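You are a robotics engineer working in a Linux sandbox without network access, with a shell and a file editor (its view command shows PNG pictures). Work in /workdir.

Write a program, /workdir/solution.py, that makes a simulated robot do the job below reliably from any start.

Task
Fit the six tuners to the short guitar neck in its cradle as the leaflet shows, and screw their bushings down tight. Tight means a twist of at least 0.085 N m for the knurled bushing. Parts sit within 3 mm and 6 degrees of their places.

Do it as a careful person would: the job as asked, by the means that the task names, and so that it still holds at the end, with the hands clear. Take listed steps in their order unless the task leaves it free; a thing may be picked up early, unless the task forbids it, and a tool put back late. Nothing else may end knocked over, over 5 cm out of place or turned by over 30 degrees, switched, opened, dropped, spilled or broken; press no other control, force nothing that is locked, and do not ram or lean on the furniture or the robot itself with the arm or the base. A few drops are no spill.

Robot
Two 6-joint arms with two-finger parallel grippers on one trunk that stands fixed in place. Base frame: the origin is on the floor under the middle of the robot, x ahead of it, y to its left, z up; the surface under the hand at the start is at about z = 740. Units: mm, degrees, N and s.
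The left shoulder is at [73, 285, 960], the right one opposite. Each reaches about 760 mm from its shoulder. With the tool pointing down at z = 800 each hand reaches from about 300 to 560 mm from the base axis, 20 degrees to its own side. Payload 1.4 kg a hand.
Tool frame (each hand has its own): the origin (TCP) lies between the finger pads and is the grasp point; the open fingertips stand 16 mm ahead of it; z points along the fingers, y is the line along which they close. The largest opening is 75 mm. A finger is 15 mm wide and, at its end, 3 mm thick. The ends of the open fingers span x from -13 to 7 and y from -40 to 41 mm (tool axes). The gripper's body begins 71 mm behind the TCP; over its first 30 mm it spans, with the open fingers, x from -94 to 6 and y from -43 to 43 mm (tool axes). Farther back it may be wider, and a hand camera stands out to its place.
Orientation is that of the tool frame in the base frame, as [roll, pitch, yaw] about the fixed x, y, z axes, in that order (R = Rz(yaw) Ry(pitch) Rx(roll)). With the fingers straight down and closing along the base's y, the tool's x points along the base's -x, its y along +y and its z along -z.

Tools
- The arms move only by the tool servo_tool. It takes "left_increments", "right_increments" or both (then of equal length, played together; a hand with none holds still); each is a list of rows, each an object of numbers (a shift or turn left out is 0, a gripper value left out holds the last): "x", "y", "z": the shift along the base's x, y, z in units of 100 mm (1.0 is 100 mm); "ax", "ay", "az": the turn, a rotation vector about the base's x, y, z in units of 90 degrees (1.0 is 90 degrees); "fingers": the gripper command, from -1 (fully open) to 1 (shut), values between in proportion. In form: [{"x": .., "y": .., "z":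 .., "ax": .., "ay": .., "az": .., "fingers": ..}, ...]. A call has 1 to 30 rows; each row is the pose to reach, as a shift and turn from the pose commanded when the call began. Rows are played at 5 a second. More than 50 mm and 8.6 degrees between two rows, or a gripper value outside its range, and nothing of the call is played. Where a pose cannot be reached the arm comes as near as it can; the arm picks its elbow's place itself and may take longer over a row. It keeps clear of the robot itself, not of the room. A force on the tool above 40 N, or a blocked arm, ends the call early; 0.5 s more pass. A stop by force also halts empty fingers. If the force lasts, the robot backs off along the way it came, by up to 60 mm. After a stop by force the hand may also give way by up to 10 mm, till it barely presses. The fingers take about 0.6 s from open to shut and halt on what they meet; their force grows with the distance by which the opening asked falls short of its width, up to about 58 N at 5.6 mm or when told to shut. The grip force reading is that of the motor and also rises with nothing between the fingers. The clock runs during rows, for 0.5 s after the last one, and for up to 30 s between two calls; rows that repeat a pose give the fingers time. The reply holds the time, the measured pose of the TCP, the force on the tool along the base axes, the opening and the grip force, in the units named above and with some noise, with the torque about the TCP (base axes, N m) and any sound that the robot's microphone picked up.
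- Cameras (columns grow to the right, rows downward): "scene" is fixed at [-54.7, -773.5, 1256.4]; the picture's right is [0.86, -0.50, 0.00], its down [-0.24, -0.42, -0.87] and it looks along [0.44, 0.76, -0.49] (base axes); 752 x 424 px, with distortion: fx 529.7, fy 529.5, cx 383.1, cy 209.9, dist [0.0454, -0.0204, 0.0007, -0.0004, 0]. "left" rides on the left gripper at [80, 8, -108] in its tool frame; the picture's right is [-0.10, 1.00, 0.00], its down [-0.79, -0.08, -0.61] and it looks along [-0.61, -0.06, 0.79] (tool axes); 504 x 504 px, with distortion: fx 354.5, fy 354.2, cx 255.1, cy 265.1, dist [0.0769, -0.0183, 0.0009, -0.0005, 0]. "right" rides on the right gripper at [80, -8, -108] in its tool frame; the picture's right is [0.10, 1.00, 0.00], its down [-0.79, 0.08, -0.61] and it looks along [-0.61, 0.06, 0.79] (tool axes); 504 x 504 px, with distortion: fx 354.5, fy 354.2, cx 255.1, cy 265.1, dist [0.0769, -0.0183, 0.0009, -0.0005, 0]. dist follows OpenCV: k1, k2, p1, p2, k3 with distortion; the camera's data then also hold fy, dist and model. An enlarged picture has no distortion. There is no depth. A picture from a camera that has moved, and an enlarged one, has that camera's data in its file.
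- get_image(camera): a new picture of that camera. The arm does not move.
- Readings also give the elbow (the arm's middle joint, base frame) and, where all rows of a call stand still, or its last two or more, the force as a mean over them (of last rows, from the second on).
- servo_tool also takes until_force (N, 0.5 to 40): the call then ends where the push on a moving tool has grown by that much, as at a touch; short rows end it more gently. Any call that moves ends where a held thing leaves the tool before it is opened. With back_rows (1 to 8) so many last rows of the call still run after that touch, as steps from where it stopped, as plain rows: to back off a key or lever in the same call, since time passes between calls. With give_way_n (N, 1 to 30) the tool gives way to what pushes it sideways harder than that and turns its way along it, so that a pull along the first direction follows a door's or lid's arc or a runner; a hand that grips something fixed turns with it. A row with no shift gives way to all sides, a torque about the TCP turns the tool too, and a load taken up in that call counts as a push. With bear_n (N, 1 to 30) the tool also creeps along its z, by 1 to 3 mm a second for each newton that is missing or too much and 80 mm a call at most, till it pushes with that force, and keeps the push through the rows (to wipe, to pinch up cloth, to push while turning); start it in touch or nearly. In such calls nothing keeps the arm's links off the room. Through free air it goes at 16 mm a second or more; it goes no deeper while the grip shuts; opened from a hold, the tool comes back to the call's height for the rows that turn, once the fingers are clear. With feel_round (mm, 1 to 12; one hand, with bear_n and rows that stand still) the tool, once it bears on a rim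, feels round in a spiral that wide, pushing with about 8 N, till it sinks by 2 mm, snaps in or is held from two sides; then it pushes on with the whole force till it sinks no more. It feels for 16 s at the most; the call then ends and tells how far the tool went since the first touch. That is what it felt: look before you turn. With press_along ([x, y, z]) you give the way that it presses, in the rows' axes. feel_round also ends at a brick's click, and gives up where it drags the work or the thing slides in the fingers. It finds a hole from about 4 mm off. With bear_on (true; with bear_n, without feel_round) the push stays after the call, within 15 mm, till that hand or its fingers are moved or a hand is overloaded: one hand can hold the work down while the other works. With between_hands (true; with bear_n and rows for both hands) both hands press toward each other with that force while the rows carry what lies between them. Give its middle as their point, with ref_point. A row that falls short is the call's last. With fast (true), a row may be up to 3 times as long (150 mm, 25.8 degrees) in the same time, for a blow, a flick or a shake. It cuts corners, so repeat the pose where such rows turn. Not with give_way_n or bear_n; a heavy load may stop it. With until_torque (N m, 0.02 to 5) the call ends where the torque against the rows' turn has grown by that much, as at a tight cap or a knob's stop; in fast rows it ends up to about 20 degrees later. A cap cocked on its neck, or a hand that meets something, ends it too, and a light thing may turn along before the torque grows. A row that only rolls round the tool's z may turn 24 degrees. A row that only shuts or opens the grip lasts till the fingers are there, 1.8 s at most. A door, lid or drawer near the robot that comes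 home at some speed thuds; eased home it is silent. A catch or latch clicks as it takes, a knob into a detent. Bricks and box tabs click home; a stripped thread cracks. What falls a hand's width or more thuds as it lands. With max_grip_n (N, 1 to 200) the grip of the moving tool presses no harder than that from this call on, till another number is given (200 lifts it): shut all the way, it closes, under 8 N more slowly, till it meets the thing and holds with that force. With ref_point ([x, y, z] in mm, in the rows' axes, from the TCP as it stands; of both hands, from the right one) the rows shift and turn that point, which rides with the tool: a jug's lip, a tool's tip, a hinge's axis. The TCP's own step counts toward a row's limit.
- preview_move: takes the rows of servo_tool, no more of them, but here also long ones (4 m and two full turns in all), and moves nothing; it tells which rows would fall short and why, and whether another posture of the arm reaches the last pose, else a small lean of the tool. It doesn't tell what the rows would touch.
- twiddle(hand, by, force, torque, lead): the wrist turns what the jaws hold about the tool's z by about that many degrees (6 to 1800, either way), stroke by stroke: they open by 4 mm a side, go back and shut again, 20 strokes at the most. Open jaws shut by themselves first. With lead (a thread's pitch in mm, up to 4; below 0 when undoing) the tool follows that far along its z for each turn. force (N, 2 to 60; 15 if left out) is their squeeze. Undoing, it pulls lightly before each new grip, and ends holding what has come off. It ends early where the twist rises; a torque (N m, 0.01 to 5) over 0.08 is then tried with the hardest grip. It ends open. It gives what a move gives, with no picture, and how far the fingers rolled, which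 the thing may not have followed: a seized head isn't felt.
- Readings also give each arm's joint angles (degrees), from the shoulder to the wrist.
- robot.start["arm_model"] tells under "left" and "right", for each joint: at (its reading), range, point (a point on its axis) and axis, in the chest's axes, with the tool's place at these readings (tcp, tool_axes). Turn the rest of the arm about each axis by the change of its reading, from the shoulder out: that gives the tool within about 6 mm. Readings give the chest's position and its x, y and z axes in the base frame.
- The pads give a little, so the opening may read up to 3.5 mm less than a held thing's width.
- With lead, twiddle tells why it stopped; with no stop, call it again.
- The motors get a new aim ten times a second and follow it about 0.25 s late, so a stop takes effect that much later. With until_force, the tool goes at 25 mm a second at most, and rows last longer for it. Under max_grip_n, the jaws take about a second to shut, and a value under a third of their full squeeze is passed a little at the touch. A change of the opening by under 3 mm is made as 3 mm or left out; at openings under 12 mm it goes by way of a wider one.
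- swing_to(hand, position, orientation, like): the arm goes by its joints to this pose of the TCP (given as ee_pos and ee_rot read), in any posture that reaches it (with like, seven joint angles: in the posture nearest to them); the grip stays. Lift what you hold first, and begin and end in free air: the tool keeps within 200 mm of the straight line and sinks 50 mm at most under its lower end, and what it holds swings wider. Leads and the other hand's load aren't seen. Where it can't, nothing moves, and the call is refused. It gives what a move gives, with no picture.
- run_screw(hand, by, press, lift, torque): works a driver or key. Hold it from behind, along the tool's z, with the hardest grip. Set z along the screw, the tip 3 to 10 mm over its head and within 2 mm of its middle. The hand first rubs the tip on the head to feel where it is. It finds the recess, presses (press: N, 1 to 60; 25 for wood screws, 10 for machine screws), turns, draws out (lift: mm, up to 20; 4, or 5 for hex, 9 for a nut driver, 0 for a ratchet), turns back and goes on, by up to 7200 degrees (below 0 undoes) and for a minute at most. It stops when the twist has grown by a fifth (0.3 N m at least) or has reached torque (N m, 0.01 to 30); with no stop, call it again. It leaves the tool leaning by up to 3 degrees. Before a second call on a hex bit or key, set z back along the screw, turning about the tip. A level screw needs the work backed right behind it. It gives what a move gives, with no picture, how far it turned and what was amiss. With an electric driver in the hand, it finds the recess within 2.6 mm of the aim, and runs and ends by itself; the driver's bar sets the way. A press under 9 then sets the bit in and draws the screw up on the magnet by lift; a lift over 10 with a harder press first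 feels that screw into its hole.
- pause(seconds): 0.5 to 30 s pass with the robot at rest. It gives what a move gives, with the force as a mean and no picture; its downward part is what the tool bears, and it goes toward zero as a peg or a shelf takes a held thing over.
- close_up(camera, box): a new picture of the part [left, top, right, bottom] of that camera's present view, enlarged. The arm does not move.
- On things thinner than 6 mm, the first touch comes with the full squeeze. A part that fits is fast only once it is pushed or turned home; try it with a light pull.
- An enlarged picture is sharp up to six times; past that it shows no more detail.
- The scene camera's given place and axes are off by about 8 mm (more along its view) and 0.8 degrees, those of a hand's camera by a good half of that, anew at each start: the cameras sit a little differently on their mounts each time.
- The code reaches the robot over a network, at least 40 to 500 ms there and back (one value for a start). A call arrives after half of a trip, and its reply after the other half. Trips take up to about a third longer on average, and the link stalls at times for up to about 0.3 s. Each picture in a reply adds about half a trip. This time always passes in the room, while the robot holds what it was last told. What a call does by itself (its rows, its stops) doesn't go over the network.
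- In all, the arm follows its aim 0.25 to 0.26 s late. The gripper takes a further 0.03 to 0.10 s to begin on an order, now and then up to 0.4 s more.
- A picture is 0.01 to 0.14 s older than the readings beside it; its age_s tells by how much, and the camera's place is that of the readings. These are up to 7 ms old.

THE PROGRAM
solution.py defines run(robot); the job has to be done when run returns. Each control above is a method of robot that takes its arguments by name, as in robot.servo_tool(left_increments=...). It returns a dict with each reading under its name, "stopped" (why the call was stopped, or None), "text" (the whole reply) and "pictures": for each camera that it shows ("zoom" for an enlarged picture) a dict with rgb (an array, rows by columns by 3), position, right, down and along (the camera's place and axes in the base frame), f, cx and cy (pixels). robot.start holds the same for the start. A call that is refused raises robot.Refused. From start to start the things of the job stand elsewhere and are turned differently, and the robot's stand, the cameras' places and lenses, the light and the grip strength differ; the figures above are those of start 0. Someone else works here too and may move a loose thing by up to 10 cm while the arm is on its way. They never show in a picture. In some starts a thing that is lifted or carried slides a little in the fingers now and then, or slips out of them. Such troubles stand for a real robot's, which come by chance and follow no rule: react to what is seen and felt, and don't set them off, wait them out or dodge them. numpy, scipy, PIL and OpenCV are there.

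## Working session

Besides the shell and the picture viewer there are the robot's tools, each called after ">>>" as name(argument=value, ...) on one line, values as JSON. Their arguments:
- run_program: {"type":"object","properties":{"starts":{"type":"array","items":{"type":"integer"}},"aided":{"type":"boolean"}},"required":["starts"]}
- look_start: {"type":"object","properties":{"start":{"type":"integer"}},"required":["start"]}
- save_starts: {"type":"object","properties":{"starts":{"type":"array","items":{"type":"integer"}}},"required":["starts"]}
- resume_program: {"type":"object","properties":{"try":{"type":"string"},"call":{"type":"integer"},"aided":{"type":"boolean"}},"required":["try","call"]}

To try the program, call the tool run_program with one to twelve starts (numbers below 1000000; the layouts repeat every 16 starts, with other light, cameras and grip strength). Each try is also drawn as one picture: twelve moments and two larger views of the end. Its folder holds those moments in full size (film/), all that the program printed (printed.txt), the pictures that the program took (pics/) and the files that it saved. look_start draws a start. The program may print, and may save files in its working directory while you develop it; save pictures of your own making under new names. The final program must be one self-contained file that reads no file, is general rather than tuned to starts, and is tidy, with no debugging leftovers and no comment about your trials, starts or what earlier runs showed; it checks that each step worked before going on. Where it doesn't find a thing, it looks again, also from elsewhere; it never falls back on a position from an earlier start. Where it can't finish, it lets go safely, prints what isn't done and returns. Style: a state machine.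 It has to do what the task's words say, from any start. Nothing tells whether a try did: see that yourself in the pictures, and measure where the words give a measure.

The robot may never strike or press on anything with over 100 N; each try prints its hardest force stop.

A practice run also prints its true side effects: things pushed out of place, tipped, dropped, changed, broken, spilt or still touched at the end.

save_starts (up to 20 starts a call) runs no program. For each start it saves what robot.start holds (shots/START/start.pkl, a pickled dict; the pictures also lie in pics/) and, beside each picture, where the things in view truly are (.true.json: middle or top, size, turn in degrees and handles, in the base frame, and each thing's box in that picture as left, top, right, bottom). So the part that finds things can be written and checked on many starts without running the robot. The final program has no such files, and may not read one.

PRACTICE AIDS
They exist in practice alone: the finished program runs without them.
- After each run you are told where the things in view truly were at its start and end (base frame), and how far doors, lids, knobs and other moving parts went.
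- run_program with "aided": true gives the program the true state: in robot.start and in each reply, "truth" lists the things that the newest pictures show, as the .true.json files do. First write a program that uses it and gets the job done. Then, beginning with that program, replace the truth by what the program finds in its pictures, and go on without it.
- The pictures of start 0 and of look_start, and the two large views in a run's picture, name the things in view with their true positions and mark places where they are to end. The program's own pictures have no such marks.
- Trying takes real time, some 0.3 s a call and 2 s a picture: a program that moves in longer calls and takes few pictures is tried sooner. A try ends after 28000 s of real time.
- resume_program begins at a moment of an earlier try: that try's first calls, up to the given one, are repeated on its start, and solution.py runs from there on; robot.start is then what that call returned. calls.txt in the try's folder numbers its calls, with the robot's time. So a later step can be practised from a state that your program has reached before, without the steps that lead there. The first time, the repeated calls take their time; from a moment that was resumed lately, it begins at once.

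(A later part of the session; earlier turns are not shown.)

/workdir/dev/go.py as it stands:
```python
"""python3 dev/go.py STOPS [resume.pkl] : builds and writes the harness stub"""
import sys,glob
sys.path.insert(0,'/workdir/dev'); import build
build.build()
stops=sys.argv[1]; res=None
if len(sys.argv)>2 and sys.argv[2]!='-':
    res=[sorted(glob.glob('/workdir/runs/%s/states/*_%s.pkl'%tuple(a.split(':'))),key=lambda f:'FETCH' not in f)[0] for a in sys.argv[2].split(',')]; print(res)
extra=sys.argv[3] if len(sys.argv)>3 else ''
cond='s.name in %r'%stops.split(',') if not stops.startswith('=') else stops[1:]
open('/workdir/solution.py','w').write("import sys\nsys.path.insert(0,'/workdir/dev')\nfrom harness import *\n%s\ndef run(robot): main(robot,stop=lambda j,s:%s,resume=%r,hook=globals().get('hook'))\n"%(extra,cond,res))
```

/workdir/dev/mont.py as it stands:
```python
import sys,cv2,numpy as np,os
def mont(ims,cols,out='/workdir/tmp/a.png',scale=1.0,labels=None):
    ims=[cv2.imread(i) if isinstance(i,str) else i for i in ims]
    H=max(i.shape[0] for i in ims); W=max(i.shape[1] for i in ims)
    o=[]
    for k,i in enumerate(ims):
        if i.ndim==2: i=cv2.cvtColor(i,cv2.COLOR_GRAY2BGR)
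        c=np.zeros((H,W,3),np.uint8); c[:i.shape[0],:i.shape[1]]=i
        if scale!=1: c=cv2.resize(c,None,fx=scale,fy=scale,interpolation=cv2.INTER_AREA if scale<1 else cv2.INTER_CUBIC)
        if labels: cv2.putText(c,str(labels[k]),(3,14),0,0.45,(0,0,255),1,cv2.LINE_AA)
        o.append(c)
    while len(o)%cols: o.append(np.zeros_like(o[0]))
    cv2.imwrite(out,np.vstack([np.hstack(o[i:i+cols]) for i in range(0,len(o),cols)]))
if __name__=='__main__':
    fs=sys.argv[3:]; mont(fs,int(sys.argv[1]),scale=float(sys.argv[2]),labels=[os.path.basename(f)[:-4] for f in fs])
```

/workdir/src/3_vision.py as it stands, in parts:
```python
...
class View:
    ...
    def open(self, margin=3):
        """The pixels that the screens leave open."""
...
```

View /workdir/runs/060_start209/film.png

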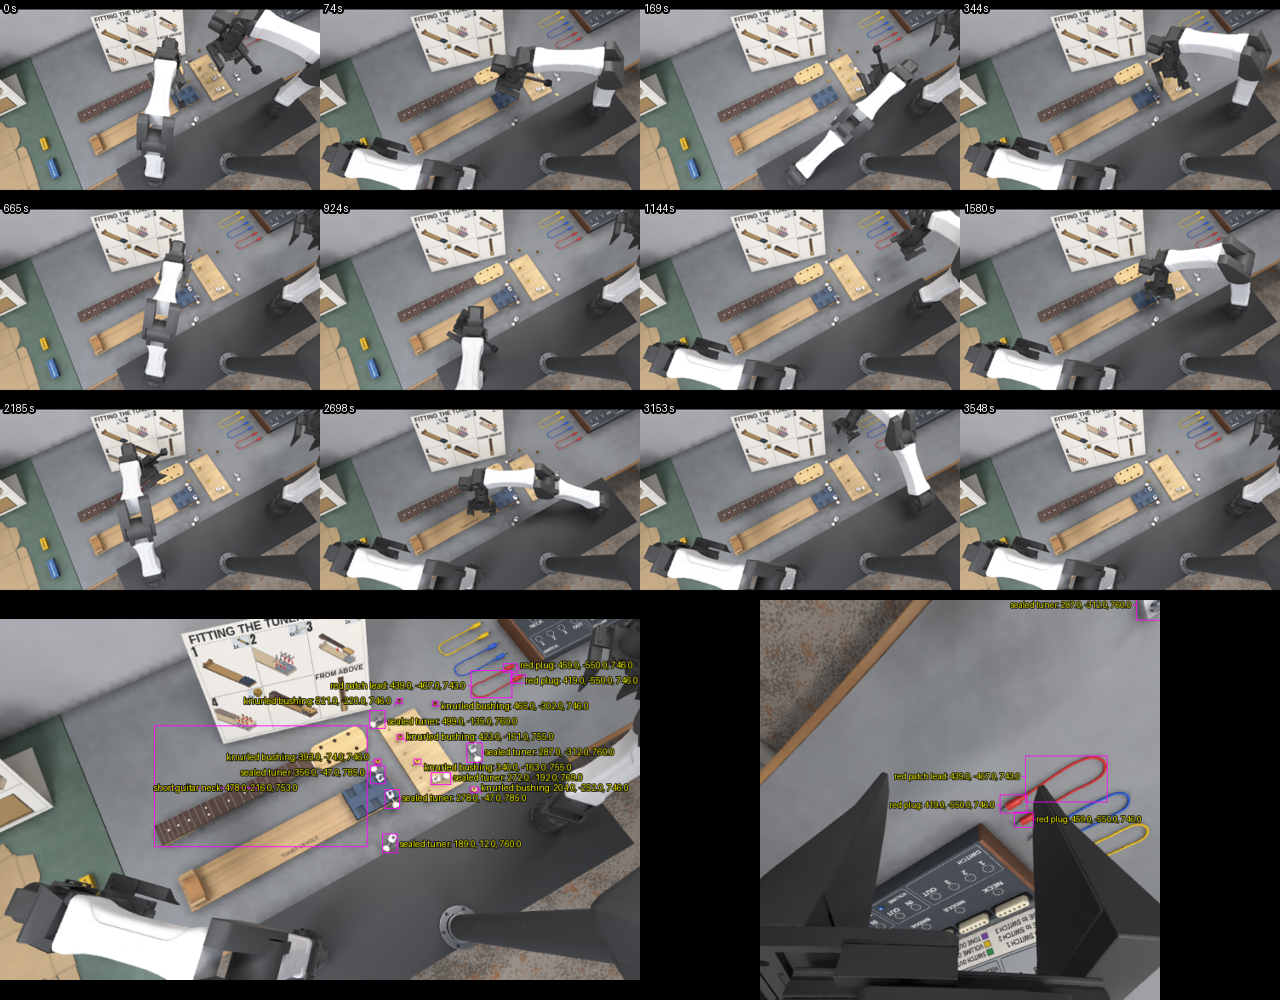

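View /workdir/runs/060_start213/film.png

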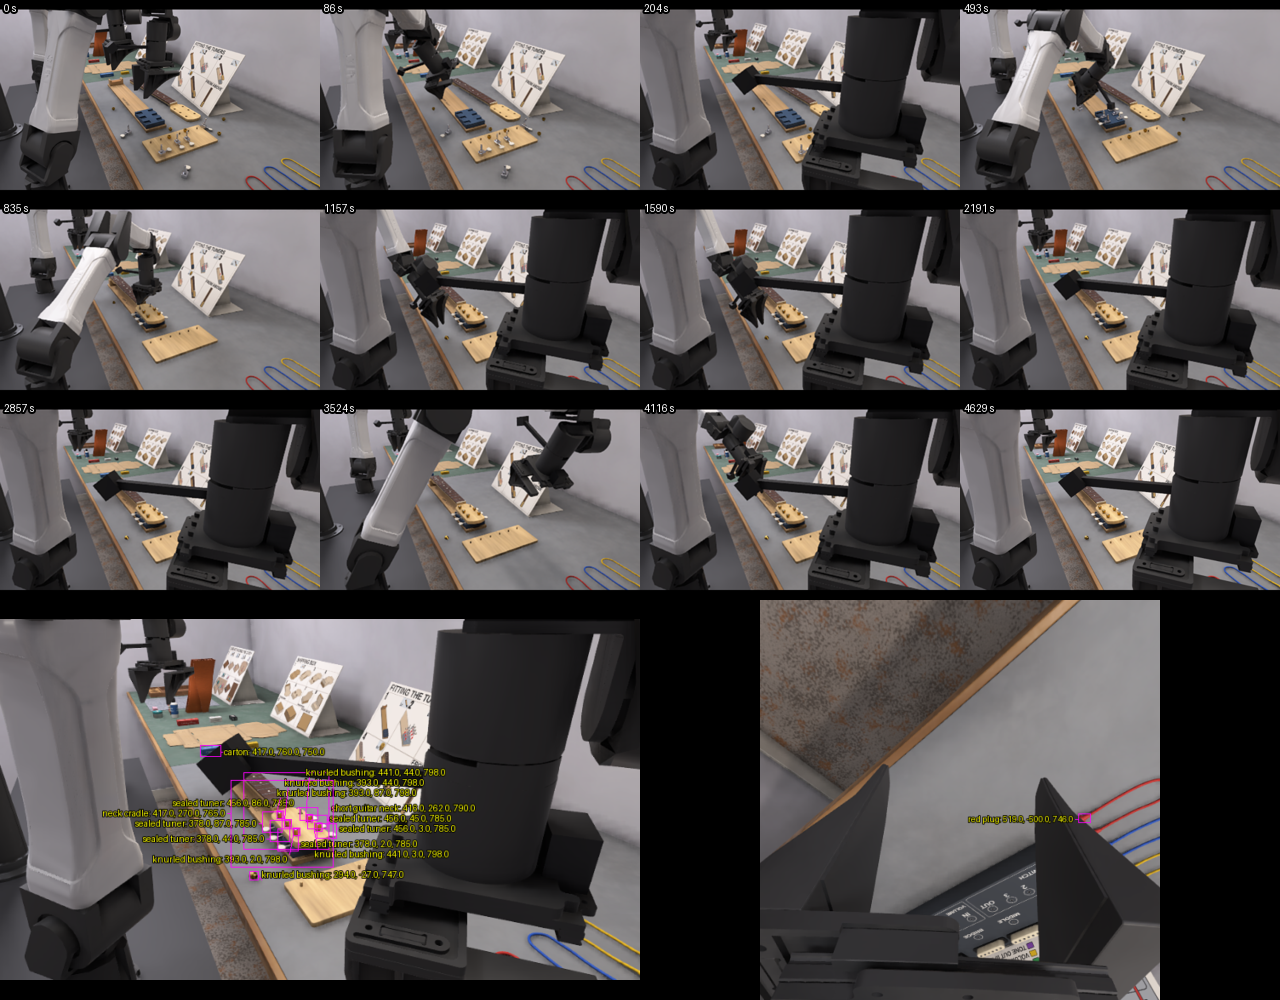

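```bash
cd /workdir; head -20 runs/060_start209/calls.txt; cat runs/060_start209/printed.txt; python3 - <<'EOF'
import re
for s in (209,213):
    L=open(f'runs/060_start{s}/calls.txt').read().split('\n')
    print(s,len(L)); print(L[-5:])
EOF
ls runs/059_start112 | head; ls runs/059_start112/states | wc -l; cat dev/dv.py | head -60
```

```text
1 0.9 s swing_to
2 1.9 s swing_to
3 5.3 s servo_tool
4 7.6 s servo_tool
5 7.9 s close_up
6 12.4 s servo_tool
7 12.6 s close_up
8 14.2 s close_up
9 17.7 s servo_tool
10 18.0 s close_up
11 18.5 s close_up
12 21.9 s servo_tool
13 22.2 s close_up
14 22.7 s close_up
15 25.1 s servo_tool
16 27.9 s servo_tool
17 28.2 s close_up
18 32.5 s servo_tool
19 32.7 s close_up
20 34.8 s servo_tool
Trouble in SEAT_TUNER: the tuner has slid in the fingers
Trouble in DRAW_NEAR: there is no way to take a tuner
Trouble in DRAW_NEAR: there is no way to take a tuner
Trouble in DRAW_NEAR: there is no way to take a tuner
Not done: 5 tuners not in their pockets, 1 neck not in its seat, 6 bushings not screwed tight
209 977
['973 3533.5 s close_up', '974 3538.4 s close_up', '975 3544.8 s servo_tool', '976 3548.4 s servo_tool', '']
213 1917
['1913 4623.5 s servo_tool', '1914 4623.6 s close_up', '1915 4625.9 s servo_tool', '1916 4629.0 s servo_tool', '']
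calls.txt
film.png
log.txt
printed.txt
solution.py
states
v0000.jpg
v0001.jpg
v0002.jpg
v0003.jpg
14
"""dev helpers around the built program"""
import sys,time,pickle,os,cv2,numpy as np
sys.path[:0]=['/workdir/build','/workdir/dev']
import final as F
from final import *
np.set_printoptions(precision=2,suppress=True,linewidth=200)
class Spy:
    """wraps the robot: counts calls, keeps the truth, prints stops"""
    def __init__(s,robot): s.r=robot; s.start=robot.start; s.Refused=robot.Refused; s.n=0; s.truth=robot.start.get('truth',[]); s.known={}; s.last=robot.start; s.t0=time.time(); s.npic=0
    def __getattr__(s,name):
        def f(**kw):
            r=getattr(s.r,name)(**kw); s.n+=1
            if 'clock' in r: s.last=r
            if r['pictures']: s.truth=r.get('truth',[]); s.npic+=1
            head=r['text'].split('clock')[0].strip()
            if 'clock' in r and (r['stopped'] or head): print('   [%d] %s stopped=%s | %s'%(s.n,name,r['stopped'],head[:250]))
            for l in r['text'].split('\n'):
                if 'sound' in l or ('out of reach' in l and l not in head): print('   [%d]'%s.n,l[:250])
            return r
        return f
    def stamp(s): return '[%d t=%.0f real=%.0f pics=%d]'%(s.n,s.last['clock'],time.time()-s.t0,s.npic)
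def overlay(view,items,scale=1):
    im=cv2.resize(np.ascontiguousarray(view.rgb[...,::-1]),None,fx=scale,fy=scale,interpolation=cv2.INTER_CUBIC)
    for shape,T in items:
        idx,px,n,col=view.edges(shape,T)
        for p,c in zip(px,col): cv2.circle(im,tuple(((p+.5)*scale*16-8).astype(int)),12,(0,0,255) if c.any() else (0,255,0),-1,cv2.LINE_AA,4)
    return im
def pack(v,**kw):
    return dict(png=cv2.imencode('.png',v.rgb)[1],f=v.f,cx=v.centre[0],cy=v.centre[1],side=v.arm.side,q=v.q,slack=v.slack,width=v.width,errors=v.arm.errors.copy(),mount=v.arm.given_mount,**kw)
class FakeArm(ArmModel):
    def __init__(s,d): s.side=d['side']; s.errors=d['errors']; s.given_mount=d['mount']; s.q=d['q']; s.slack=d['slack']; s.width=d['width']
def unpack(d,errors=None,run=None):
    a=FakeArm(d)
    if run: a.lens=dict(rgb=cv2.imread(run+'/pics/000_%s.png'%a.side)[...,::-1])
    if errors is not None: a.errors=errors
    v=View(dict(d,rgb=cv2.imdecode(d['png'],1)),a); v.d=d; return v
from mont import mont
```

```bash
cd /workdir; cp solution.py tmp/solution_060.py
python3 dev/go.py '=s.name in ("FINISH","SCREW") or j.troubles>10 or j.robot.last["clock"]>(1700 if j.neck_seated else 1000)' -; cat solution.py
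```

```text
import sys
sys.path.insert(0,'/workdir/dev')
from harness import *

def run(robot): main(robot,stop=lambda j,s:s.name in ("FINISH","SCREW") or j.troubles>10 or j.robot.last["clock"]>(1700 if j.neck_seated else 1000),resume=None,hook=globals().get('hook'))
```

>>> run_program(starts=[209,213,212], aided=true)

```text
start 209: the program ran to its end; ended at 905 s after 600 calls; force stops 0; side effects: none; picture: runs/061_start209/film.png
truly, at the start (base frame, mm): short guitar neck middle [478.0, 216.0, 753.0], turned -91.0 degrees; sealed tuner middle [272.0, -192.0, 769.0], turned 171.0 degrees; sealed tuner middle [189.0, 12.0, 760.0], turned 29.0 degrees; sealed tuner middle [337.0, -210.0, 769.0], turned 180.0 degrees; sealed tuner middle [398.0, -228.0, 769.0], turned 106.0 degrees; sealed tuner middle [287.0, -312.0, 760.0], turned 85.0 degrees; sealed tuner middle [499.0, -135.0, 760.0], turned 16.0 degrees; knurled bushing middle [204.0, -252.0, 746.0], turned -144.0 degrees; knurled bushing middle [465.0, -302.0, 746.0], turned 110.0 degrees; knurled bushing middle [340.0, -163.0, 755.0], turned -79.0 degrees; knurled bushing middle [423.0, -161.0, 755.0], turned -30.0 degrees; knurled bushing middle [393.0, -74.0, 746.0], turned 38.0 degrees; knurled bushing middle [521.0, -220.0, 746.0], turned 137.0 degrees; neck cradle middle [317.0, 220.0, 765.0], turned -90.0 degrees; tuner board middle [357.0, -185.0, 749.0], turned -90.0 degrees; tuner leaflet middle [683.0, 40.0, 873.0], turned -104.0 degrees
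truly, at the end (base frame, mm): short guitar neck middle [318.0, 212.0, 790.0], turned -90.0 degrees; sealed tuner middle [278.0, 37.0, 785.0], turned 91.0 degrees; sealed tuner middle [356.0, 37.0, 785.0], turned -90.0 degrees; sealed tuner middle [356.0, -47.0, 785.0], turned -90.0 degrees; sealed tuner middle [278.0, -47.0, 785.0], turned 90.0 degrees; sealed tuner middle [278.0, -5.0, 785.0], turned 90.0 degrees; sealed tuner middle [356.0, -5.0, 785.0], turned -90.0 degrees; knurled bushing middle [293.0, 37.0, 798.0], turned -2.0 degrees; knurled bushing middle [293.0, -5.0, 798.0], turned 80.0 degrees; knurled bushing middle [293.0, -47.0, 798.0], turned -80.0 degrees; knurled bushing middle [341.0, -47.0, 798.0], turned -30.0 degrees; knurled bushing middle [341.0, -5.0, 798.0], turned 68.0 degrees; knurled bushing middle [341.0, 37.0, 798.0], turned -163.0 degrees; neck cradle middle [317.0, 220.0, 765.0], turned -90.0 degrees; tuner board middle [357.0, -185.0, 749.0], turned -90.0 degrees; red plug middle [419.0, -550.0, 746.0], turned 90.0 degrees
Trouble in CARRY: the right arm was stopped: stopped in row 4 (right hand): the held thing left the tool; the commanded pose is now the measured one
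Trouble in CARRY: the right arm was stopped: stopped in row 5 (right hand): the held thing left the tool; the commanded pose is now the measured one
[600 t=904 real=902 pics=249]

start 213: the program ran to its end; ended at 769 s after 613 calls; force stops 0; side effects: none; picture: runs/061_start213/film.png
truly, at the start (base frame, mm): short guitar neck middle [569.0, 258.0, 753.0], turned -84.0 degrees; sealed tuner middle [393.0, -269.0, 760.0], turned -50.0 degrees; sealed tuner middle [300.0, 1.0, 760.0], turned 115.0 degrees; sealed tuner middle [437.0, -160.0, 769.0], turned -180.0 degrees; sealed tuner middle [477.0, -160.0, 769.0], turned -180.0 degrees; sealed tuner middle [376.0, -171.0, 769.0], turned -81.0 degrees; sealed tuner middle [602.0, -109.0, 762.0], turned -141.0 degrees; knurled bushing middle [315.0, 229.0, 746.0], turned 96.0 degrees; knurled bushing middle [708.0, -85.0, 746.0], turned 16.0 degrees; knurled bushing middle [465.0, -50.0, 746.0], turned -29.0 degrees; knurled bushing middle [428.0, -106.0, 755.0], turned -134.0 degrees; knurled bushing middle [504.0, -96.0, 755.0], turned 169.0 degrees; knurled bushing middle [614.0, -162.0, 746.0], turned -65.0 degrees; tuner board middle [457.0, -135.0, 749.0], turned -90.0 degrees; neck cradle middle [417.0, 270.0, 765.0], turned -90.0 degrees; red patch lead middle [539.0, -417.0, 743.0]
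truly, at the end (base frame, mm): short guitar neck middle [416.0, 262.0, 790.0], turned -90.0 degrees; sealed tuner middle [456.0, 87.0, 785.0], turned -90.0 degrees; sealed tuner middle [378.0, 45.0, 785.0], turned 90.0 degrees; sealed tuner middle [456.0, 3.0, 785.0], turned -89.0 degrees; sealed tuner middle [378.0, 3.0, 785.0], turned 90.0 degrees; sealed tuner middle [456.0, 45.0, 785.0], turned -90.0 degrees; sealed tuner middle [378.0, 87.0, 785.0], turned 90.0 degrees; knurled bushing middle [393.0, 87.0, 798.0], turned 89.0 degrees; knurled bushing middle [441.0, 87.0, 798.0], turned 31.0 degrees; knurled bushing middle [393.0, 45.0, 798.0], turned -44.0 degrees; knurled bushing middle [393.0, 3.0, 798.0], turned -105.0 degrees; knurled bushing middle [441.0, 3.0, 798.0], turned 141.0 degrees; knurled bushing middle [441.0, 45.0, 798.0], turned -19.0 degrees; neck cradle middle [417.0, 270.0, 765.0], turned -90.0 degrees; tuner board middle [457.0, -135.0, 749.0], turned -90.0 degrees; tuner leaflet middle [788.0, 164.0, 873.0], turned -97.0 degrees
[613 t=769 real=799 pics=252]

start 212: the program ran to its end; ended at 904 s after 622 calls; force stops 1, the hardest at 44 N; side effects: none; picture: runs/061_start212/film.png
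truly, at the start (base frame, mm): short guitar neck middle [473.0, 209.0, 753.0], turned -95.0 degrees; sealed tuner middle [298.0, -286.0, 749.0], turned 47.0 degrees; sealed tuner middle [199.0, -193.0, 760.0], turned -3.0 degrees; sealed tuner middle [337.0, -210.0, 769.0], turned 180.0 degrees; sealed tuner middle [377.0, -210.0, 769.0], turned 180.0 degrees; sealed tuner middle [347.0, -293.0, 760.0], turned 38.0 degrees; sealed tuner middle [442.0, -146.0, 769.0], turned 128.0 degrees; knurled bushing middle [241.0, 75.0, 746.0], turned 135.0 degrees; knurled bushing middle [603.0, -213.0, 746.0], turned 156.0 degrees; knurled bushing middle [337.0, -149.0, 755.0], turned 90.0 degrees; knurled bushing middle [368.0, -110.0, 746.0], turned 100.0 degrees; knurled bushing middle [368.0, -152.0, 755.0], turned -157.0 degrees; knurled bushing middle [532.0, -130.0, 746.0], turned 79.0 degrees; tuner board middle [357.0, -185.0, 749.0], turned -90.0 degrees; neck cradle middle [317.0, 220.0, 765.0], turned -90.0 degrees; red patch lead middle [439.0, -467.0, 743.0]
truly, at the end (base frame, mm): short guitar neck middle [317.0, 212.0, 790.0], turned -90.0 degrees; sealed tuner middle [356.0, 37.0, 785.0], turned -91.0 degrees; sealed tuner middle [277.0, -5.0, 785.0], turned 90.0 degrees; sealed tuner middle [356.0, -47.0, 785.0], turned -90.0 degrees; sealed tuner middle [356.0, -4.0, 785.0], turned -90.0 degrees; sealed tuner middle [278.0, -47.0, 785.0], turned 89.0 degrees; sealed tuner middle [278.0, 37.0, 785.0], turned 90.0 degrees; knurled bushing middle [293.0, 37.0, 798.0], turned 135.0 degrees; knurled bushing middle [292.0, -5.0, 798.0], turned -61.0 degrees; knurled bushing middle [293.0, -47.0, 798.0], turned 135.0 degrees; knurled bushing middle [341.0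, -4.0, 798.0], turned 116.0 degrees; knurled bushing middle [341.0, -47.0, 798.0], turned -141.0 degrees; knurled bushing middle [341.0, 37.0, 798.0], turned 62.0 degrees; tuner board middle [357.0, -185.0, 749.0], turned -90.0 degrees; neck cradle middle [317.0, 220.0, 765.0], turned -90.0 degrees; carton middle [317.0, 710.0, 750.0], turned 0.0 degrees
Trouble in CARRY: the right arm was stopped: stopped in row 5 (right hand): the force on the tool passed its limit at 44 N (the readings are from after the stop); the commanded pose is now the measured one
Trouble in INSPECT: the neck does not lie in its seat
[622 t=904 real=931 pics=251]
```

```bash
cd /workdir; python3 - <<'EOF'
for s,(a,b) in ((209,(100,330)),(213,(560,760))):
    L=[l.split() for l in open(f'runs/060_start{s}/calls.txt')]
    print(s,' '.join('%s%s:%.0f'%(l[0],{'servo_tool':'s','close_up':'C'}.get(l[3],l[3]),float(l[1])) for l in L[a:b]))
EOF
grep -n "PRINT" -B22 -A12 runs/061_start212/log.txt | cut -c1-230 | head -120
```

```text
209 101s:232 102C:232 103s:237 104C:237 105C:238 106s:246 107C:246 108C:247 109s:256 110C:256 111C:258 112C:263 113C:269 114s:271 115C:271 116s:273 117s:274 118C:275 119s:276 120s:278 121s:280 122C:280 123s:284 124C:284 125s:286 126C:287 127s:289 128C:289 129s:291 130s:292 131s:294 132s:295 133s:297 134s:298 135C:299 136s:301 137s:304 138C:304 139C:305 140s:307 141C:307 142s:309 143s:311 144C:311 145s:312 146s:314 147s:316 148C:316 149s:320 150C:320 151s:322 152s:324 153s:327 154C:327 155s:331 156C:331 157C:332 158C:334 159C:339 160C:342 161C:344 162C:347 163C:350 164s:356 165C:357 166C:358 167s:364 168C:364 169s:368 170C:368 171s:372 172C:372 173s:376 174C:376 175s:380 176C:380 177s:383 178C:383 179C:384 180s:392 181C:392 182s:396 183C:397 184C:398 185s:403 186s:405 187C:406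 188C:406 189s:414 190C:414 191s:418 192s:421 193C:421 194s:425 195s:428 196C:428 197C:429 198s:437 199C:437 200s:442 201C:442 202s:448 203C:448 204s:452 205s:456 206s:459 207C:459 208s:463 209C:463 210s:466 211C:467 212s:471 213C:471 214s:474 215s:477 216C:477 217C:478 218s:487 219C:487 220s:492 221s:494 222s:498 223C:498 224s:502 225C:502 226C:503 227s:511 228C:511 229s:514 230C:515 231s:518 232C:519 233s:524 234C:525 235s:532 236C:532 237C:534 238C:539 239C:544 240C:548 241C:551 242C:555 243C:560 244C:564 245C:569 246C:575 247C:580 248C:587 249s:595 250C:595 251C:597 252C:601 253C:607 254C:610 255C:615 256s:622 257s:624 258C:624 259C:626 260C:630 261C:635 262C:638 263C:643 264C:648 265C:652 266C:656 267C:661 268C:665 269C:668 270C:673 271C:678 272C:683 273C:689 274s:699 275C:699 276C:701 277C:707 278C:713 279C:719 280s:730 281C:730 282C:732 283C:736 284C:743 285C:749 286C:753 287C:757 288s:765 289s:769 290C:769 291C:770 292s:777 293s:780 294C:780 295s:786 296C:786 297s:788 298s:793 299s:798 300C:799 301C:800 302C:804 303C:808 304C:812 305C:816 306C:821 307C:825 308C:829 309C:833 310C:838 311s:845 312C:846 313C:848 314C:852 315C:857 316s:864 317C:864 318C:866 319s:874 320C:875 321C:876 322s:880 323s:883 324s:887 325C:887 326C:888 327C:892 328C:896 329s:904 330C:904
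213 561s:862 562s:863 563s:864 564s:866 565C:866 566s:871 567C:871 568s:872 569s:874 570s:875 571s:876 572s:878 573C:878 574s:883 575s:886 576s:891 577C:891 578s:894 579s:897 580s:900 581C:900 582s:904 583C:904 584s:908 585s:911 586C:911 587s:914 588C:914 589s:924 590C:924 591s:927 592s:930 593s:933 594C:933 595s:937 596C:937 597s:941 598s:945 599C:945 600s:948 601C:948 602s:957 603C:957 604s:960 605s:964 606s:966 607C:967 608s:970 609C:970 610s:975 611s:978 612C:978 613s:981 614C:981 615s:991 616C:991 617s:994 618s:997 619s:1000 620C:1000 621s:1004 622C:1004 623s:1008 624s:1011 625C:1012 626s:1014 627C:1014 628s:1024 629C:1024 630s:1028 631s:1031 632s:1034 633C:1034 634s:1037 635C:1037 636s:1042 637s:1045 638C:1045 639s:1048 640C:1048 641s:1058 642C:1058 643s:1061 644s:1064 645s:1067 646C:1068 647s:1071 648C:1071 649s:1075 650s:1078 651C:1078 652s:1081 653C:1082 654s:1091 655C:1092 656s:1094 657s:1098 658s:1101 659C:1101 660s:1104 661C:1104 662s:1109 663s:1112 664C:1112 665s:1115 666C:1115 667s:1125 668C:1125 669s:1128 670s:1131 671s:1134 672C:1134 673s:1137 674C:1138 675s:1142 676s:1145 677C:1145 678s:1148 679C:1148 680s:1157 681C:1157 682s:1160 683s:1164 684s:1167 685C:1167 686s:1170 687C:1170 688s:1174 689s:1178 690C:1178 691s:1181 692C:1181 693s:1190 694C:1191 695s:1193 696s:1197 697s:1200 698C:1200 699s:1203 700C:1203 701s:1208 702s:1211 703C:1211 704s:1214 705C:1214 706s:1223 707C:1223 708s:1226 709s:1229 710s:1232 711C:1232 712s:1236 713C:1236 714s:1240 715s:1243 716C:1244 717s:1246 718C:1246 719s:1255 720C:1255 721s:1258 722s:1262 723s:1265 724C:1265 725s:1268 726C:1268 727s:1273 728s:1276 729C:1276 730s:1279 731C:1279 732s:1288 733C:1288 734s:1291 735s:1294 736s:1297 737C:1297 738s:1300 739C:1301 740s:1305 741s:1308 742C:1308 743s:1311 744C:1311 745s:1319 746C:1320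 747s:1322 748s:1326 749s:1329 750C:1329 751s:1333 752C:1333 753s:1337 754s:1340 755C:1340 756s:1343 757C:1343 758s:1353 759C:1353 760s:1356
159-    local v118 T0.87 C0.78 [ 1.2 -0.9 -0.1  0.1 -0.1 -0.2]
160-  hold v119 T0.86 w17.0 offset [-2.  -0.  21.9] change [ 0.1  0.   0.1 -0.   0.5 -0.3] at [294.7  -6.4 782.5] t0.1 b180 | tune[278, -7, 804] y90 t2
161-    local v119 T0.86 C0.77 [ 1.3  0.   0.2  0.1 -0.2 -0.1]
162-  hold v120 T0.85 w17.0 offset [-2.   0.  21.9] change [ 0.1  0.1  0.1 -0.   0.6 -0.3] at [294.5  -4.5 773.6] t0.1 b180 | tune[279, -6, 795] y90 t2
163-    local v120 T0.85 C0.73 [ 0.2  0.9  1.   0.2 -0.1  0.1]
164-  sink 4.5 True lag [0.4 0.4 2.9] F [-0.09 -0.37  2.1 ] before 0.3
165-    local v121 C0.65 [-0.1  0.9  0.2  0.1 -0.1  0.1]
166-  track TUNER True v121 C0.65 T0.89 [293.2  -3.3 765. ] t0.2 b180 moved [ 0.   0.1  0.2 -0.2 -0.1 -0.3]
167-  check_tuner True [ 0.   0.1  0.2 -0.2 -0.1 -0.3] | tune[278, -4, 785] y90 t0
168-== FETCH [277 t=438 real=442 pics=122]
169-  examine [ 250. -248.  747.] v123 B0.35 T0.19 -> nothing
170-  stock v122 right parts 12 dropped []
171-  sight True v124 T0.73 [ 294.6 -262.1  747. ] t91.0 b-132 moved [-0.2  0.1 -1. ] | tune[298, -286, 749] y47 t90
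172-  take cost 8.8 right w 5 [ 319.3 -284.3  755.2] t149.0 b138 q [-10.  54.  94.  66. -16.  29.]
173-  track TUNER True v125 T0.78 [ 293.8 -261.2  747.1] t90.9 b-132 moved [-0.8  0.9  0.1 -0.  -0.   0.2]
174-  track TUNER True v126 T0.79 [ 293.4 -261.2  747.1] t90.8 b-132 moved [-0.3  0.1 -0.  -0.1 -0.1  0.2]
175-  took w4.5 [290 t=462 real=462 pics=127]
176-== CARRY [290 t=462 real=462 pics=127]
177-  hold v127 T0.68 w4.5 offset [24.4 -0.  23.2] change [ 0.2  0.1 -1.1  0.4  1.   0.3] at [ 296.8 -261.5  815.9] t91.3 b-132 | tune[301, -286, 817] y-9 t90
178-  destination [400.4 245.8 740. ] t0.0 b0 q [ 49.  70.  61.   0. -36. -23.]
179-  hold v128 T0.64 w4.8 offset [27.5 -0.1 20.3] change [ 3.1 -0.1 -2.9 -0.3 12.9 -0.2] at [399.8 242.3 791.9] t13.4 b1 | tune[414, 248, 815] y-89 t1
180-   [295] servo_tool stopped=stopped in row 5 (right hand): the force on the tool passed its limit at 44 N (the readings are from after the stop); the commanded pose is now the measured one | 
181:PRINT Trouble in CARRY: the right arm was stopped: stopped in row 5 (right hand): the force on the tool passed its limit at 44 N (the readings are from after the stop); the commanded pose is now the measured one
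182-== RECOVER [295 t=472 real=472 pics=129]
183-== CARRY [296 t=475 real=474 pics=129]
184-  hold v129 T0.51 w4.8 offset [23.1  0.3 25.3] change [ -4.4   0.4   4.9   0.6 -16.9   1.4] at [410.6 240.9 825. ] t14.1 b-4 | tune[427, 236, 844] y-94 t11
185-  destination [400.4 245.8 740. ] t0.0 b-0 q [ 49.  71.  56.   8. -34. -26.]
186-  hold v130 T0.59 w4.8 offset [23.2  0.1 25.3] change [ 0.2 -0.2  0.   0.5  2.1 -0.4] at [398.  243.3 791.9] t2.8 b-0 | tune[415, 243, 815] y-89 t3
187-  sight True v131 T0.73 [399.5 242.6 739.1] t0.8 b1 moved [ 0.8 -2.9  0.1] | tune[414, 246, 760] y-88 t0
188-== FETCH [305 t=487 real=485 pics=132]
189-  stock v132 left parts 12 dropped []
190-  sight True v133 T0.86 [400.7 247.7 738.9] t0.2 b2 moved [ 0.7  0.4 -0.7] | tune[414, 246, 760] y-88 t0
191-  take cost 2.0 left w 17 [402.6 247.7 760.1] t179.8 b-178 q [-8. 42. 99. 41. -0. -8.]
192-  track TUNER True v134 T0.88 [400.8 247.9 738.7] t0.2 b2 moved [ 0.2  0.2 -0.2  0.   0.1  0.1]
193-  track TUNER True v135 T0.82 [400.6 247.7 738.7] t0.3 b2 moved [-0.3 -0.1 -0.   0.   0.1 -0.1]
--
227-  check_tuner True [-0.6 -0.3 -0.5 -0.2  0.  -0.4] | tune[356, 37, 785] y-91 t0
228-== LAY_NECK [336 t=531 real=519 pics=142]
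229-    local v142 C0.65 [ 1.3  0.6  1.5  0.2 -0.1 -0.1]
230-  fretboard True v143 N0.49 [453.8  -6.4 753.3] t0.0 b-5 moved [ 1.1 -0.1  0.2  0.  -0.   0.1] | neck[473, 209, 753] y-95 t0
231-  take cost 0.1 left w 47 [473.9 221.4 759.4] t170.0 b-95 q [ -1.  49.  88.  45.  10. -85.]
232-  track NECK True v144 N0.69 [452.8  -6.2 753.2] t0.2 b-5 moved [-1.   0.1 -0.1 -0.3  0.  -0.2]
233-  track NECK True v145 N0.67 [452.8  -6.2 753.2] t0.3 b-5 moved [-0.   0.  -0.  -0.1  0.  -0. ]
234-  took w46.7 [349 t=555 real=534 pics=146]
235-  track NECK True v146 N0.75 [315.8  -2.5 831.9] t1.0 b-0 moved [ 1.4  1.3 -0.4  0.3  0.   0.1]
236-  track NECK True v147 N0.74 [317.5  -3.3 826.6] t1.2 b-0 moved [-1.2 -1.2  0.7  0.4 -0.5 -0.3]
237-  track NECK True v148 N0.75 [316.9  -4.1 825.9] t0.8 b-0 moved [-0.5 -0.8 -0.   0.2  0.1 -0.1]
238-  track NECK True v149 N0.74 [318.3  -3.2 826.8] t0.5 b0 moved [-0.3  0.1  0.1 -0.  -0.   0. ]
239-  track NECK True v150 N0.74 [318.8  -3.7 827.9] t0.2 b0 moved [-0.1 -0.1  0.1 -0.  -0.1  0. ]
240-  track NECK True v151 N0.74 [318.9  -3.7 828. ] t0.2 b0 moved [ 0.  -0.   0.1 -0.  -0.   0. ]
241-  track NECK True v152 N0.75 [320.9  -3.4 825.5] t0.7 b0 moved [ 0.3 -0.1  0.4  0.1 -0.2 -0. ]
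242-  track NECK True v153 N0.75 [318.6  -3.8 823.1] t0.2 b0 moved [-0.2  0.1 -0.1  0.1 -0.  -0. ]
243-  track NECK True v154 N0.73 [320.4  -3.7 814.4] t1.1 b-0 moved [-0.   0.6 -0.2 -0.7 -0.9 -0.2]
244-  track NECK True v155 N0.79 [319.4  -3.5 802.1] t0.7 b-0 moved [-0.2  0.5  0.2 -0.6 -0.2 -0.1]
245-  track NECK True v156 N0.70 [318.6  -3.5 797. ] t1.4 b-0 moved [-0.1  0.7  1.2 -1.1 -0.7 -0.1]
246-  track NECK True v157 N0.69 [319.1  -3.8 793.1] t1.1 b-0 moved [ 1.8  1.4 -2.5  0.3 -0.9  0.2]
247-== INSPECT [376 t=587 real=565 pics=158]
248-  track NECK True v158 N0.80 [317.5  -3.8 791.9] t0.4 b-0 moved [-1.  -0.1  0.8 -0.3 -0.3  0.1]
249:PRINT Trouble in INSPECT: the neck does not lie in its seat
250-== RECOVER [379 t=592 real=569 pics=159]
251-== INSPECT [380 t=594 real=570 pics=159]
252-  track NECK True v159 N0.80 [317.4  -4.  791.6] t0.2 b0 moved [-0.2 -0.2 -0.3 -0.1  0.3  0. ]
253-  track NECK True v159 N0.80 [317.5  -3.7 789.7] t0.0 b0 moved [ 0.1  0.3  0.   0.  -0.   0.1]
254-    local v159 N0.81 [-0.  -0.4  1.7 -0.1 -0.  -0.1]
255-  track TUNER True v159 N0.81 T0.87 [294.1 -45.5 766.1] t0.2 b179 moved [ 0.9  1.1 -0.2  0.3  0.1 -0.5]
256-  check_tuner True [ 0.9  1.1 -0.2  0.3  0.1 -0.5] | tune[278, -47, 785] y89 t0
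257-    local v159 N0.81 T0.87 [-0.1 -0.4  1.7 -0.1 -0.  -0.1]
258-  track TUNER True v159 N0.81 T0.87 [293.9  -3.9 766.1] t0.2 b180 moved [ 0.7  0.6 -0.3  0.2 -0.1 -0.2]
259-  check_tuner True [ 0.7  0.6 -0.2  0.2 -0.1 -0.2] | tune[278, -4, 785] y90 t0
260-    local v159 N0.81 T0.87 [-0.1 -0.4  1.7 -0.1 -0.  -0.1]
261-  track TUNER True v159 N0.81 T0.87 [293.5  37.  766.1] t0.2 b180 moved [ 0.3 -0.4 -0.2  0.1 -0.2  0. ]
```

```bash
cd /workdir; cat > solution.py <<'EOF'
def run(robot):
    print(robot.start['text'][:300])
EOF
```

```text
(no output)
```

>>> resume_program(try="060_start209", call=166, aided=true)

```text
start 209: the program ran to its end; ended at 358 s after 0 calls; force stops 0; side effects: none; picture: runs/062_start209/film.png
truly, at the start (base frame, mm): short guitar neck middle [478.0, 216.0, 753.0], turned -91.0 degrees; sealed tuner middle [272.0, -192.0, 769.0], turned 171.0 degrees; sealed tuner middle [189.0, 12.0, 760.0], turned 29.0 degrees; sealed tuner middle [337.0, -210.0, 769.0], turned 180.0 degrees; sealed tuner middle [398.0, -228.0, 769.0], turned 106.0 degrees; sealed tuner middle [287.0, -312.0, 760.0], turned 85.0 degrees; sealed tuner middle [499.0, -135.0, 760.0], turned 16.0 degrees; knurled bushing middle [204.0, -252.0, 746.0], turned -144.0 degrees; knurled bushing middle [465.0, -302.0, 746.0], turned 110.0 degrees; knurled bushing middle [340.0, -163.0, 755.0], turned -79.0 degrees; knurled bushing middle [423.0, -161.0, 755.0], turned -30.0 degrees; knurled bushing middle [393.0, -74.0, 746.0], turned 38.0 degrees; knurled bushing middle [521.0, -220.0, 746.0], turned 137.0 degrees; neck cradle middle [317.0, 220.0, 765.0], turned -90.0 degrees; tuner board middle [357.0, -185.0, 749.0], turned -90.0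 degrees; tuner leaflet middle [683.0, 40.0, 873.0], turned -104.0 degrees
truly, at the end (base frame, mm): short guitar neck middle [478.0, 216.0, 753.0], turned -91.0 degrees; sealed tuner middle [272.0, -192.0, 769.0], turned 171.0 degrees; sealed tuner middle [189.0, 12.0, 760.0], turned 29.0 degrees; sealed tuner middle [356.0, -47.0, 785.0], turned -90.0 degrees; sealed tuner middle [274.0, -51.0, 784.0], turned 98.0 degrees; sealed tuner middle [287.0, -312.0, 760.0], turned 85.0 degrees; sealed tuner middle [499.0, -135.0, 760.0], turned 16.0 degrees; knurled bushing middle [204.0, -252.0, 746.0], turned -144.0 degrees; knurled bushing middle [465.0, -302.0, 746.0], turned 110.0 degrees; knurled bushing middle [340.0, -163.0, 755.0], turned -79.0 degrees; knurled bushing middle [423.0, -161.0, 755.0], turned -31.0 degrees; knurled bushing middle [393.0, -74.0, 746.0], turned 38.0 degrees; knurled bushing middle [521.0, -220.0, 746.0], turned 137.0 degrees; tuner board middle [357.0, -185.0, 749.0], turned -90.0 degrees; tuner leaflet middle [683.0, 40.0, 873.0], turned -104.0 degrees; neck cradle middle [317.0, 220.0, 765.0], turned -90.0 degrees
4.22 times; it has an f, cx and cy of its own
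```

```bash
cd /workdir; ls runs/062_start209 runs/062_start209/* | head -40; ls runs/062_start209/pics | wc -l; ls runs/062_start209/pics | tail; cat dev/mont.py
```

```text
runs/062_start209/calls.txt
runs/062_start209/film.png
runs/062_start209/printed.txt
runs/062_start209/solution.py

runs/062_start209:
calls.txt
film
film.png
pics
printed.txt
solution.py

runs/062_start209/film:
00_0s.png
01_18s.png
02_41s.png
03_62s.png
04_79s.png
05_103s.png
06_126s.png
07_169s.png
08_206s.png
09_246s.png
10_309s.png
11_358s.png

runs/062_start209/pics:
203_zoom.json
203_zoom.png
2
203_zoom.json
203_zoom.png
import sys,cv2,numpy as np,os
def mont(ims,cols,out='/workdir/tmp/a.png',scale=1.0,labels=None):
    ims=[cv2.imread(i) if isinstance(i,str) else i for i in ims]
    H=max(i.shape[0] for i in ims); W=max(i.shape[1] for i in ims)
    o=[]
    for k,i in enumerate(ims):
        if i.ndim==2: i=cv2.cvtColor(i,cv2.COLOR_GRAY2BGR)
        c=np.zeros((H,W,3),np.uint8); c[:i.shape[0],:i.shape[1]]=i
        if scale!=1: c=cv2.resize(c,None,fx=scale,fy=scale,interpolation=cv2.INTER_AREA if scale<1 else cv2.INTER_CUBIC)
        if labels: cv2.putText(c,str(labels[k]),(3,14),0,0.45,(0,0,255),1,cv2.LINE_AA)
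        o.append(c)
    while len(o)%cols: o.append(np.zeros_like(o[0]))
    cv2.imwrite(out,np.vstack([np.hstack(o[i:i+cols]) for i in range(0,len(o),cols)]))
if __name__=='__main__':
    fs=sys.argv[3:]; mont(fs,int(sys.argv[1]),scale=float(sys.argv[2]),labels=[os.path.basename(f)[:-4] for f in fs])
```

```bash
cd /workdir; ls runs/061_start209/states | sort -t_ -k2 -n | head -0; ls runs/061_start209/states | grep FETCH | sed 's/FETCH_//;s/.pkl//' | sort -n | head -3; ls runs/061_start213/states | sed 's/.pkl//' | awk -F_ '{print $NF, $0}' | sort -n | tail -12 | cut -d' ' -f2 | tr '\n' ' '; grep -v "^    " runs/061_start209/log.txt | cut -c1-200 | sed -n 1,75p
```

```text
102
128
155
FETCH_499 CARRY_511 SET_BUSHING_513 FETCH_525 CARRY_538 SET_BUSHING_540 FETCH_552 CARRY_568 FETCH_578 CARRY_592 SET_BUSHING_594 SCREW_613 == CALIBRATE [0 t=0 real=0 pics=0]
== SURVEY [65 t=113 real=110 pics=31]
  large ['[475.1  -0.5 752.8] t0.1 b-1', '[ 358.3 -184.4  748.9] t0.0 b-0', '[590.8  63.8 740.1] t0.0 b-14']
== SEARCH [75 t=133 real=129 pics=35]
  examine [ 382. -233.  756.] v36 B0.55 T0.92 -> tuner [ 413.1 -223.2  747.9] t0.2 b-164 | tune[398, -228, 769] y106 t0
  examine [ 269. -209.  756.] v37 B0.54 T0.90 -> tuner [ 275.7 -176.9  747.4] t0.3 b-99 | tune[272, -192, 769] y171 t0
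  examine [ 338. -228.  756.] v38 B0.56 T0.84 -> tuner [ 338.7 -194.8  746.5] t0.6 b-90 | tune[337, -210, 769] y180 t0
  examine [ 423. -161.  756.] v39 B0.93 -> bushing [ 423.3 -160.9  749.8] t0.8 b0 | bush[423, -161, 755] y-30 t0
  examine [394. -76. 747.] v40 B0.94 -> bushing [393.6 -74.8 739.7] t0.6 b-0 | bush[393, -74, 746] y38 t0
  examine [ 303. -309.  747.] v41 B0.72 T0.46 -> nothing
  examine [ 341. -162.  756.] v42 B0.92 -> bushing [ 340.9 -163.3  750.4] t1.1 b-0 | bush[340, -163, 755] y-79 t0
  examine [ 466. -301.  747.] v43 B0.93 -> bushing [ 464.9 -300.5  740.8] t0.6 b0 | bush[465, -302, 746] y110 t0
  examine [ 206. -251.  747.] v44 B0.92 -> bushing [ 206.8 -252.   740. ] t0.6 b0 | bush[204, -252, 746] y-144 t0
  stock v35 left parts 8 dropped []
== SEARCH [87 t=146 real=149 pics=45]
  examine [ 522. -221.  747.] v46 B0.93 -> bushing [ 521.5 -221.   741. ] t1.3 b0 | bush[521, -220, 746] y137 t0
  examine [ 381. -152.  756.] v47 B0.18 T0.17 -> nothing
  stock v45 right parts 9 dropped []
== SEARCH [92 t=164 real=159 pics=48]
  examine [ 269. -310.  747.] v49 B0.56 T0.88 -> tuner [ 303.4 -313.2  739.1] t0.2 b175 | tune[287, -312, 760] y85 t0
  examine [ 377. -154.  756.] v50 B0.17 T0.11 -> nothing
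  stock v48 right parts 10 dropped []
== SEARCH [96 t=171 real=168 pics=51]
  examine [ 494. -117.  747.] v52 B0.56 T0.77 -> tuner [ 504.4 -148.5  739.5] t2.2 b108 | tune[499, -135, 760] y16 t0
  stock v51 right parts 11 dropped []
== SEARCH [99 t=179 real=174 pics=53]
  examine [180.  27. 747.] v54 B0.56 T0.85 -> tuner [196.3  -0.5 739.5] t0.5 b119 | tune[189, 12, 760] y29 t0
  stock v53 right parts 12 dropped []
== FETCH [102 t=184 real=180 pics=55]
  examine [ 263. -149.  756.] v56 B0.13 T0.27 -> nothing
  stock v55 right parts 12 dropped []
  sight True v57 T0.87 [ 338.8 -195.9  747.2] t0.7 b-90 moved [-0.1  1.2  2.3] | tune[337, -210, 769] y180 t0
  take cost 0.0 right w 17 [ 338.5 -197.9  768.4] t179.3 b90 q [ 12.  23. 131.  27.  -0. 102.]
  track TUNER True v58 T0.86 [ 338.7 -195.6  747.6] t0.8 b-91 moved [-0.1  0.4  0.4  0.2 -0.1 -0. ]
  track TUNER True v59 T0.87 [ 338.3 -195.2  747.9] t0.5 b-90 moved [-0.4  0.3  0.3  0.1  0.3  0.3]
  took w17.0 [114 t=204 real=201 pics=60]
== CARRY [114 t=204 real=201 pics=60]
  hold v60 T0.53 w17.0 offset [ 2.  -0.1 20.6] change [-0.2 -0.   0.7  0.2  0.9  0.1] at [ 338.1 -194.9  812.9] t0.9 b-90 | tune[338, -210, 835] y180 t0
  destination [341.1 -47.3 768.6] t0.0 b-0 q [38. 41. 93. 46. -0. 37.]
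== SEAT_TUNER [116 t=207 real=208 pics=61]
  hold v61 T0.71 w17.0 offset [ 1.8 -0.1 20.3] change [-0.3  0.  -0.3 -0.1 -0.9 -0.4] at [340.4 -45.6 804.9] t0.8 b0 | tune[354, -45, 827] y-90 t1
  hold v62 T0.71 w17.0 offset [ 1.9  0.  20.4] change [-0.2  0.2 -0.2 -0.3 -0.8 -0.1] at [342.1 -48.3 782.9] t0.4 b-1 | tune[356, -48, 805] y-91 t1
  hold v63 T0.72 w17.0 offset [ 1.9 -0.  20.4] change [-0.2  0.1 -0.2 -0.2 -0.8 -0.2] at [343.4 -47.2 777.9] t0.2 b0 | tune[358, -48, 800] y-90 t0
  sink 4.5 True lag [ 0.  -0.1 -0.8] F [-0.98 -1.13  1.91] before 2.1
  track TUNER True v64 C0.67 T0.78 [340.  -46.8 765.2] t0.2 b-0 moved [-1.  -0.3 -0.2  0.1 -0.  -0.2]
  check_tuner True [-1.  -0.3 -0.2  0.1 -0.  -0.2] | tune[356, -47, 785] y-90 t0
== FETCH [128 t=221 real=232 pics=65]
  stock v65 right parts 12 dropped []
  sight True v66 T0.84 [ 412.9 -222.8  746.8] t0.9 b-164 moved [-0.6 -0.2  1. ] | tune[398, -228, 769] y106 t0
  take cost 0.0 right w 17 [ 411.2 -223.2  768.1] t179.1 b-164 q [13. 44. 94. 44. -0. -4.]
  track TUNER True v67 T0.88 [ 412.8 -223.4  747. ] t0.9 b-164 moved [-0.1 -0.6  0.2  0.1  0.   0.1]
  track TUNER True v68 T0.88 [ 412.9 -224.6  747.1] t0.9 b-164 moved [ 0.2 -1.2  0.1  0.  -0.  -0.2]
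  took w17.0 [141 t=238 real=254 pics=69]
== CARRY [141 t=238 real=254 pics=69]
  hold v69 T0.81 w17.0 offset [-4.1  0.1 20. ] change [-0.6 -0.   0.8  0.1  0.   0.2] at [ 415.4 -223.7  813.5] t0.9 b-165 | tune[400, -228, 836] y106 t0
  destination [293.1 -47.3 768.6] t0.0 b180 q [ 43.  35. 104.  42.  -1.  41.]
== SEAT_TUNER [143 t=242 real=261 pics=70]
  hold v70 T0.85 w17.0 offset [-3.9  0.  20. ] change [ 0.2 -0.  -0.  -0.  -0.2 -0.2] at [289.6 -48.3 801.9] t0.3 b180 | tune[273, -47, 825] y90 t1
  hold v71 T0.85 w17.0 offset [-3.8  0.  20. ] change [ 0.3 -0.1 -0.   0.1  0.1 -0.2] at [294.8 -47.8 783.6] t0.4 b180 | tune[278, -47, 806] y90 t1
  hold v72 T0.85 w17.0 offset [-3.8  0.  20. ] change [ 0.3 -0.1 -0.   0.   0.1 -0.2] at [293.8 -47.7 775.2] t0.3 b180 | tune[278, -47, 798] y90 t1
  sink 4.5 True lag [ 0.  -0.3  1.1] F [-0.1  -0.16  1.95] before 0.9
  track TUNER True v73 C0.53 T0.87 [293.5 -47.2 764.5] t0.1 b180 moved [ 0.1 -0.3 -0.4  0.  -0.  -0.5]
  check_tuner True [ 0.1 -0.3 -0.4  0.  -0.  -0.5] | tune[278, -47, 785] y90 t0
== FETCH [155 t=255 real=279 pics=74]
  stock v74 right parts 12 dropped []
  sight True v75 T0.83 [ 303.4 -311.9  737.8] t0.6 b175 moved [-0.5  0.3  0.8] | tune[287, -312, 760] y85 t0
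  take cost 0.0 right w 17 [ 301.6 -311.8  759. ] t179.4 b175 q [ -3.  26. 130.  26.  -0.   1.]
  track TUNER True v76 T0.88 [ 303.6 -312.4  738.2] t0.8 b175 moved [ 0.3 -0.6  0.4 -0.1  0.2 -0.1]
  track TUNER True v77 T0.85 [ 303.4 -313.4  738.3] t0.8 b175 moved [-0.2 -0.9  0.2 -0.3  0.1 -0.2]
  took w17.0 [166 t=272 real=294 pics=78]
== CARRY [166 t=272 real=294 pics=78]
  hold v78 T0.77 w17.0 offset [-2.5  0.  20.8] change [ 0.4  0.2  0.3 -0.6  0.2 -0.7] at [ 304.4 -312.7  804.4] t1.2 b175 | tune[289, -311, 826] y86 t1
  destination [293.1  -5.3 768.6] t0.0 b180 q [47. 40. 94. 46. -0. 47.]
== SEAT_TUNER [168 t=275 real=298 pics=79]
  hold v79 T0.89 w17.0 offset [-2.5  0.  20.8] change [ 0.1 -0.   0.   0.1  0.1 -0.1] at [290.4  -5.7 803.4] t0.5 b180 | tune[274, -5, 826] y90 t1
```

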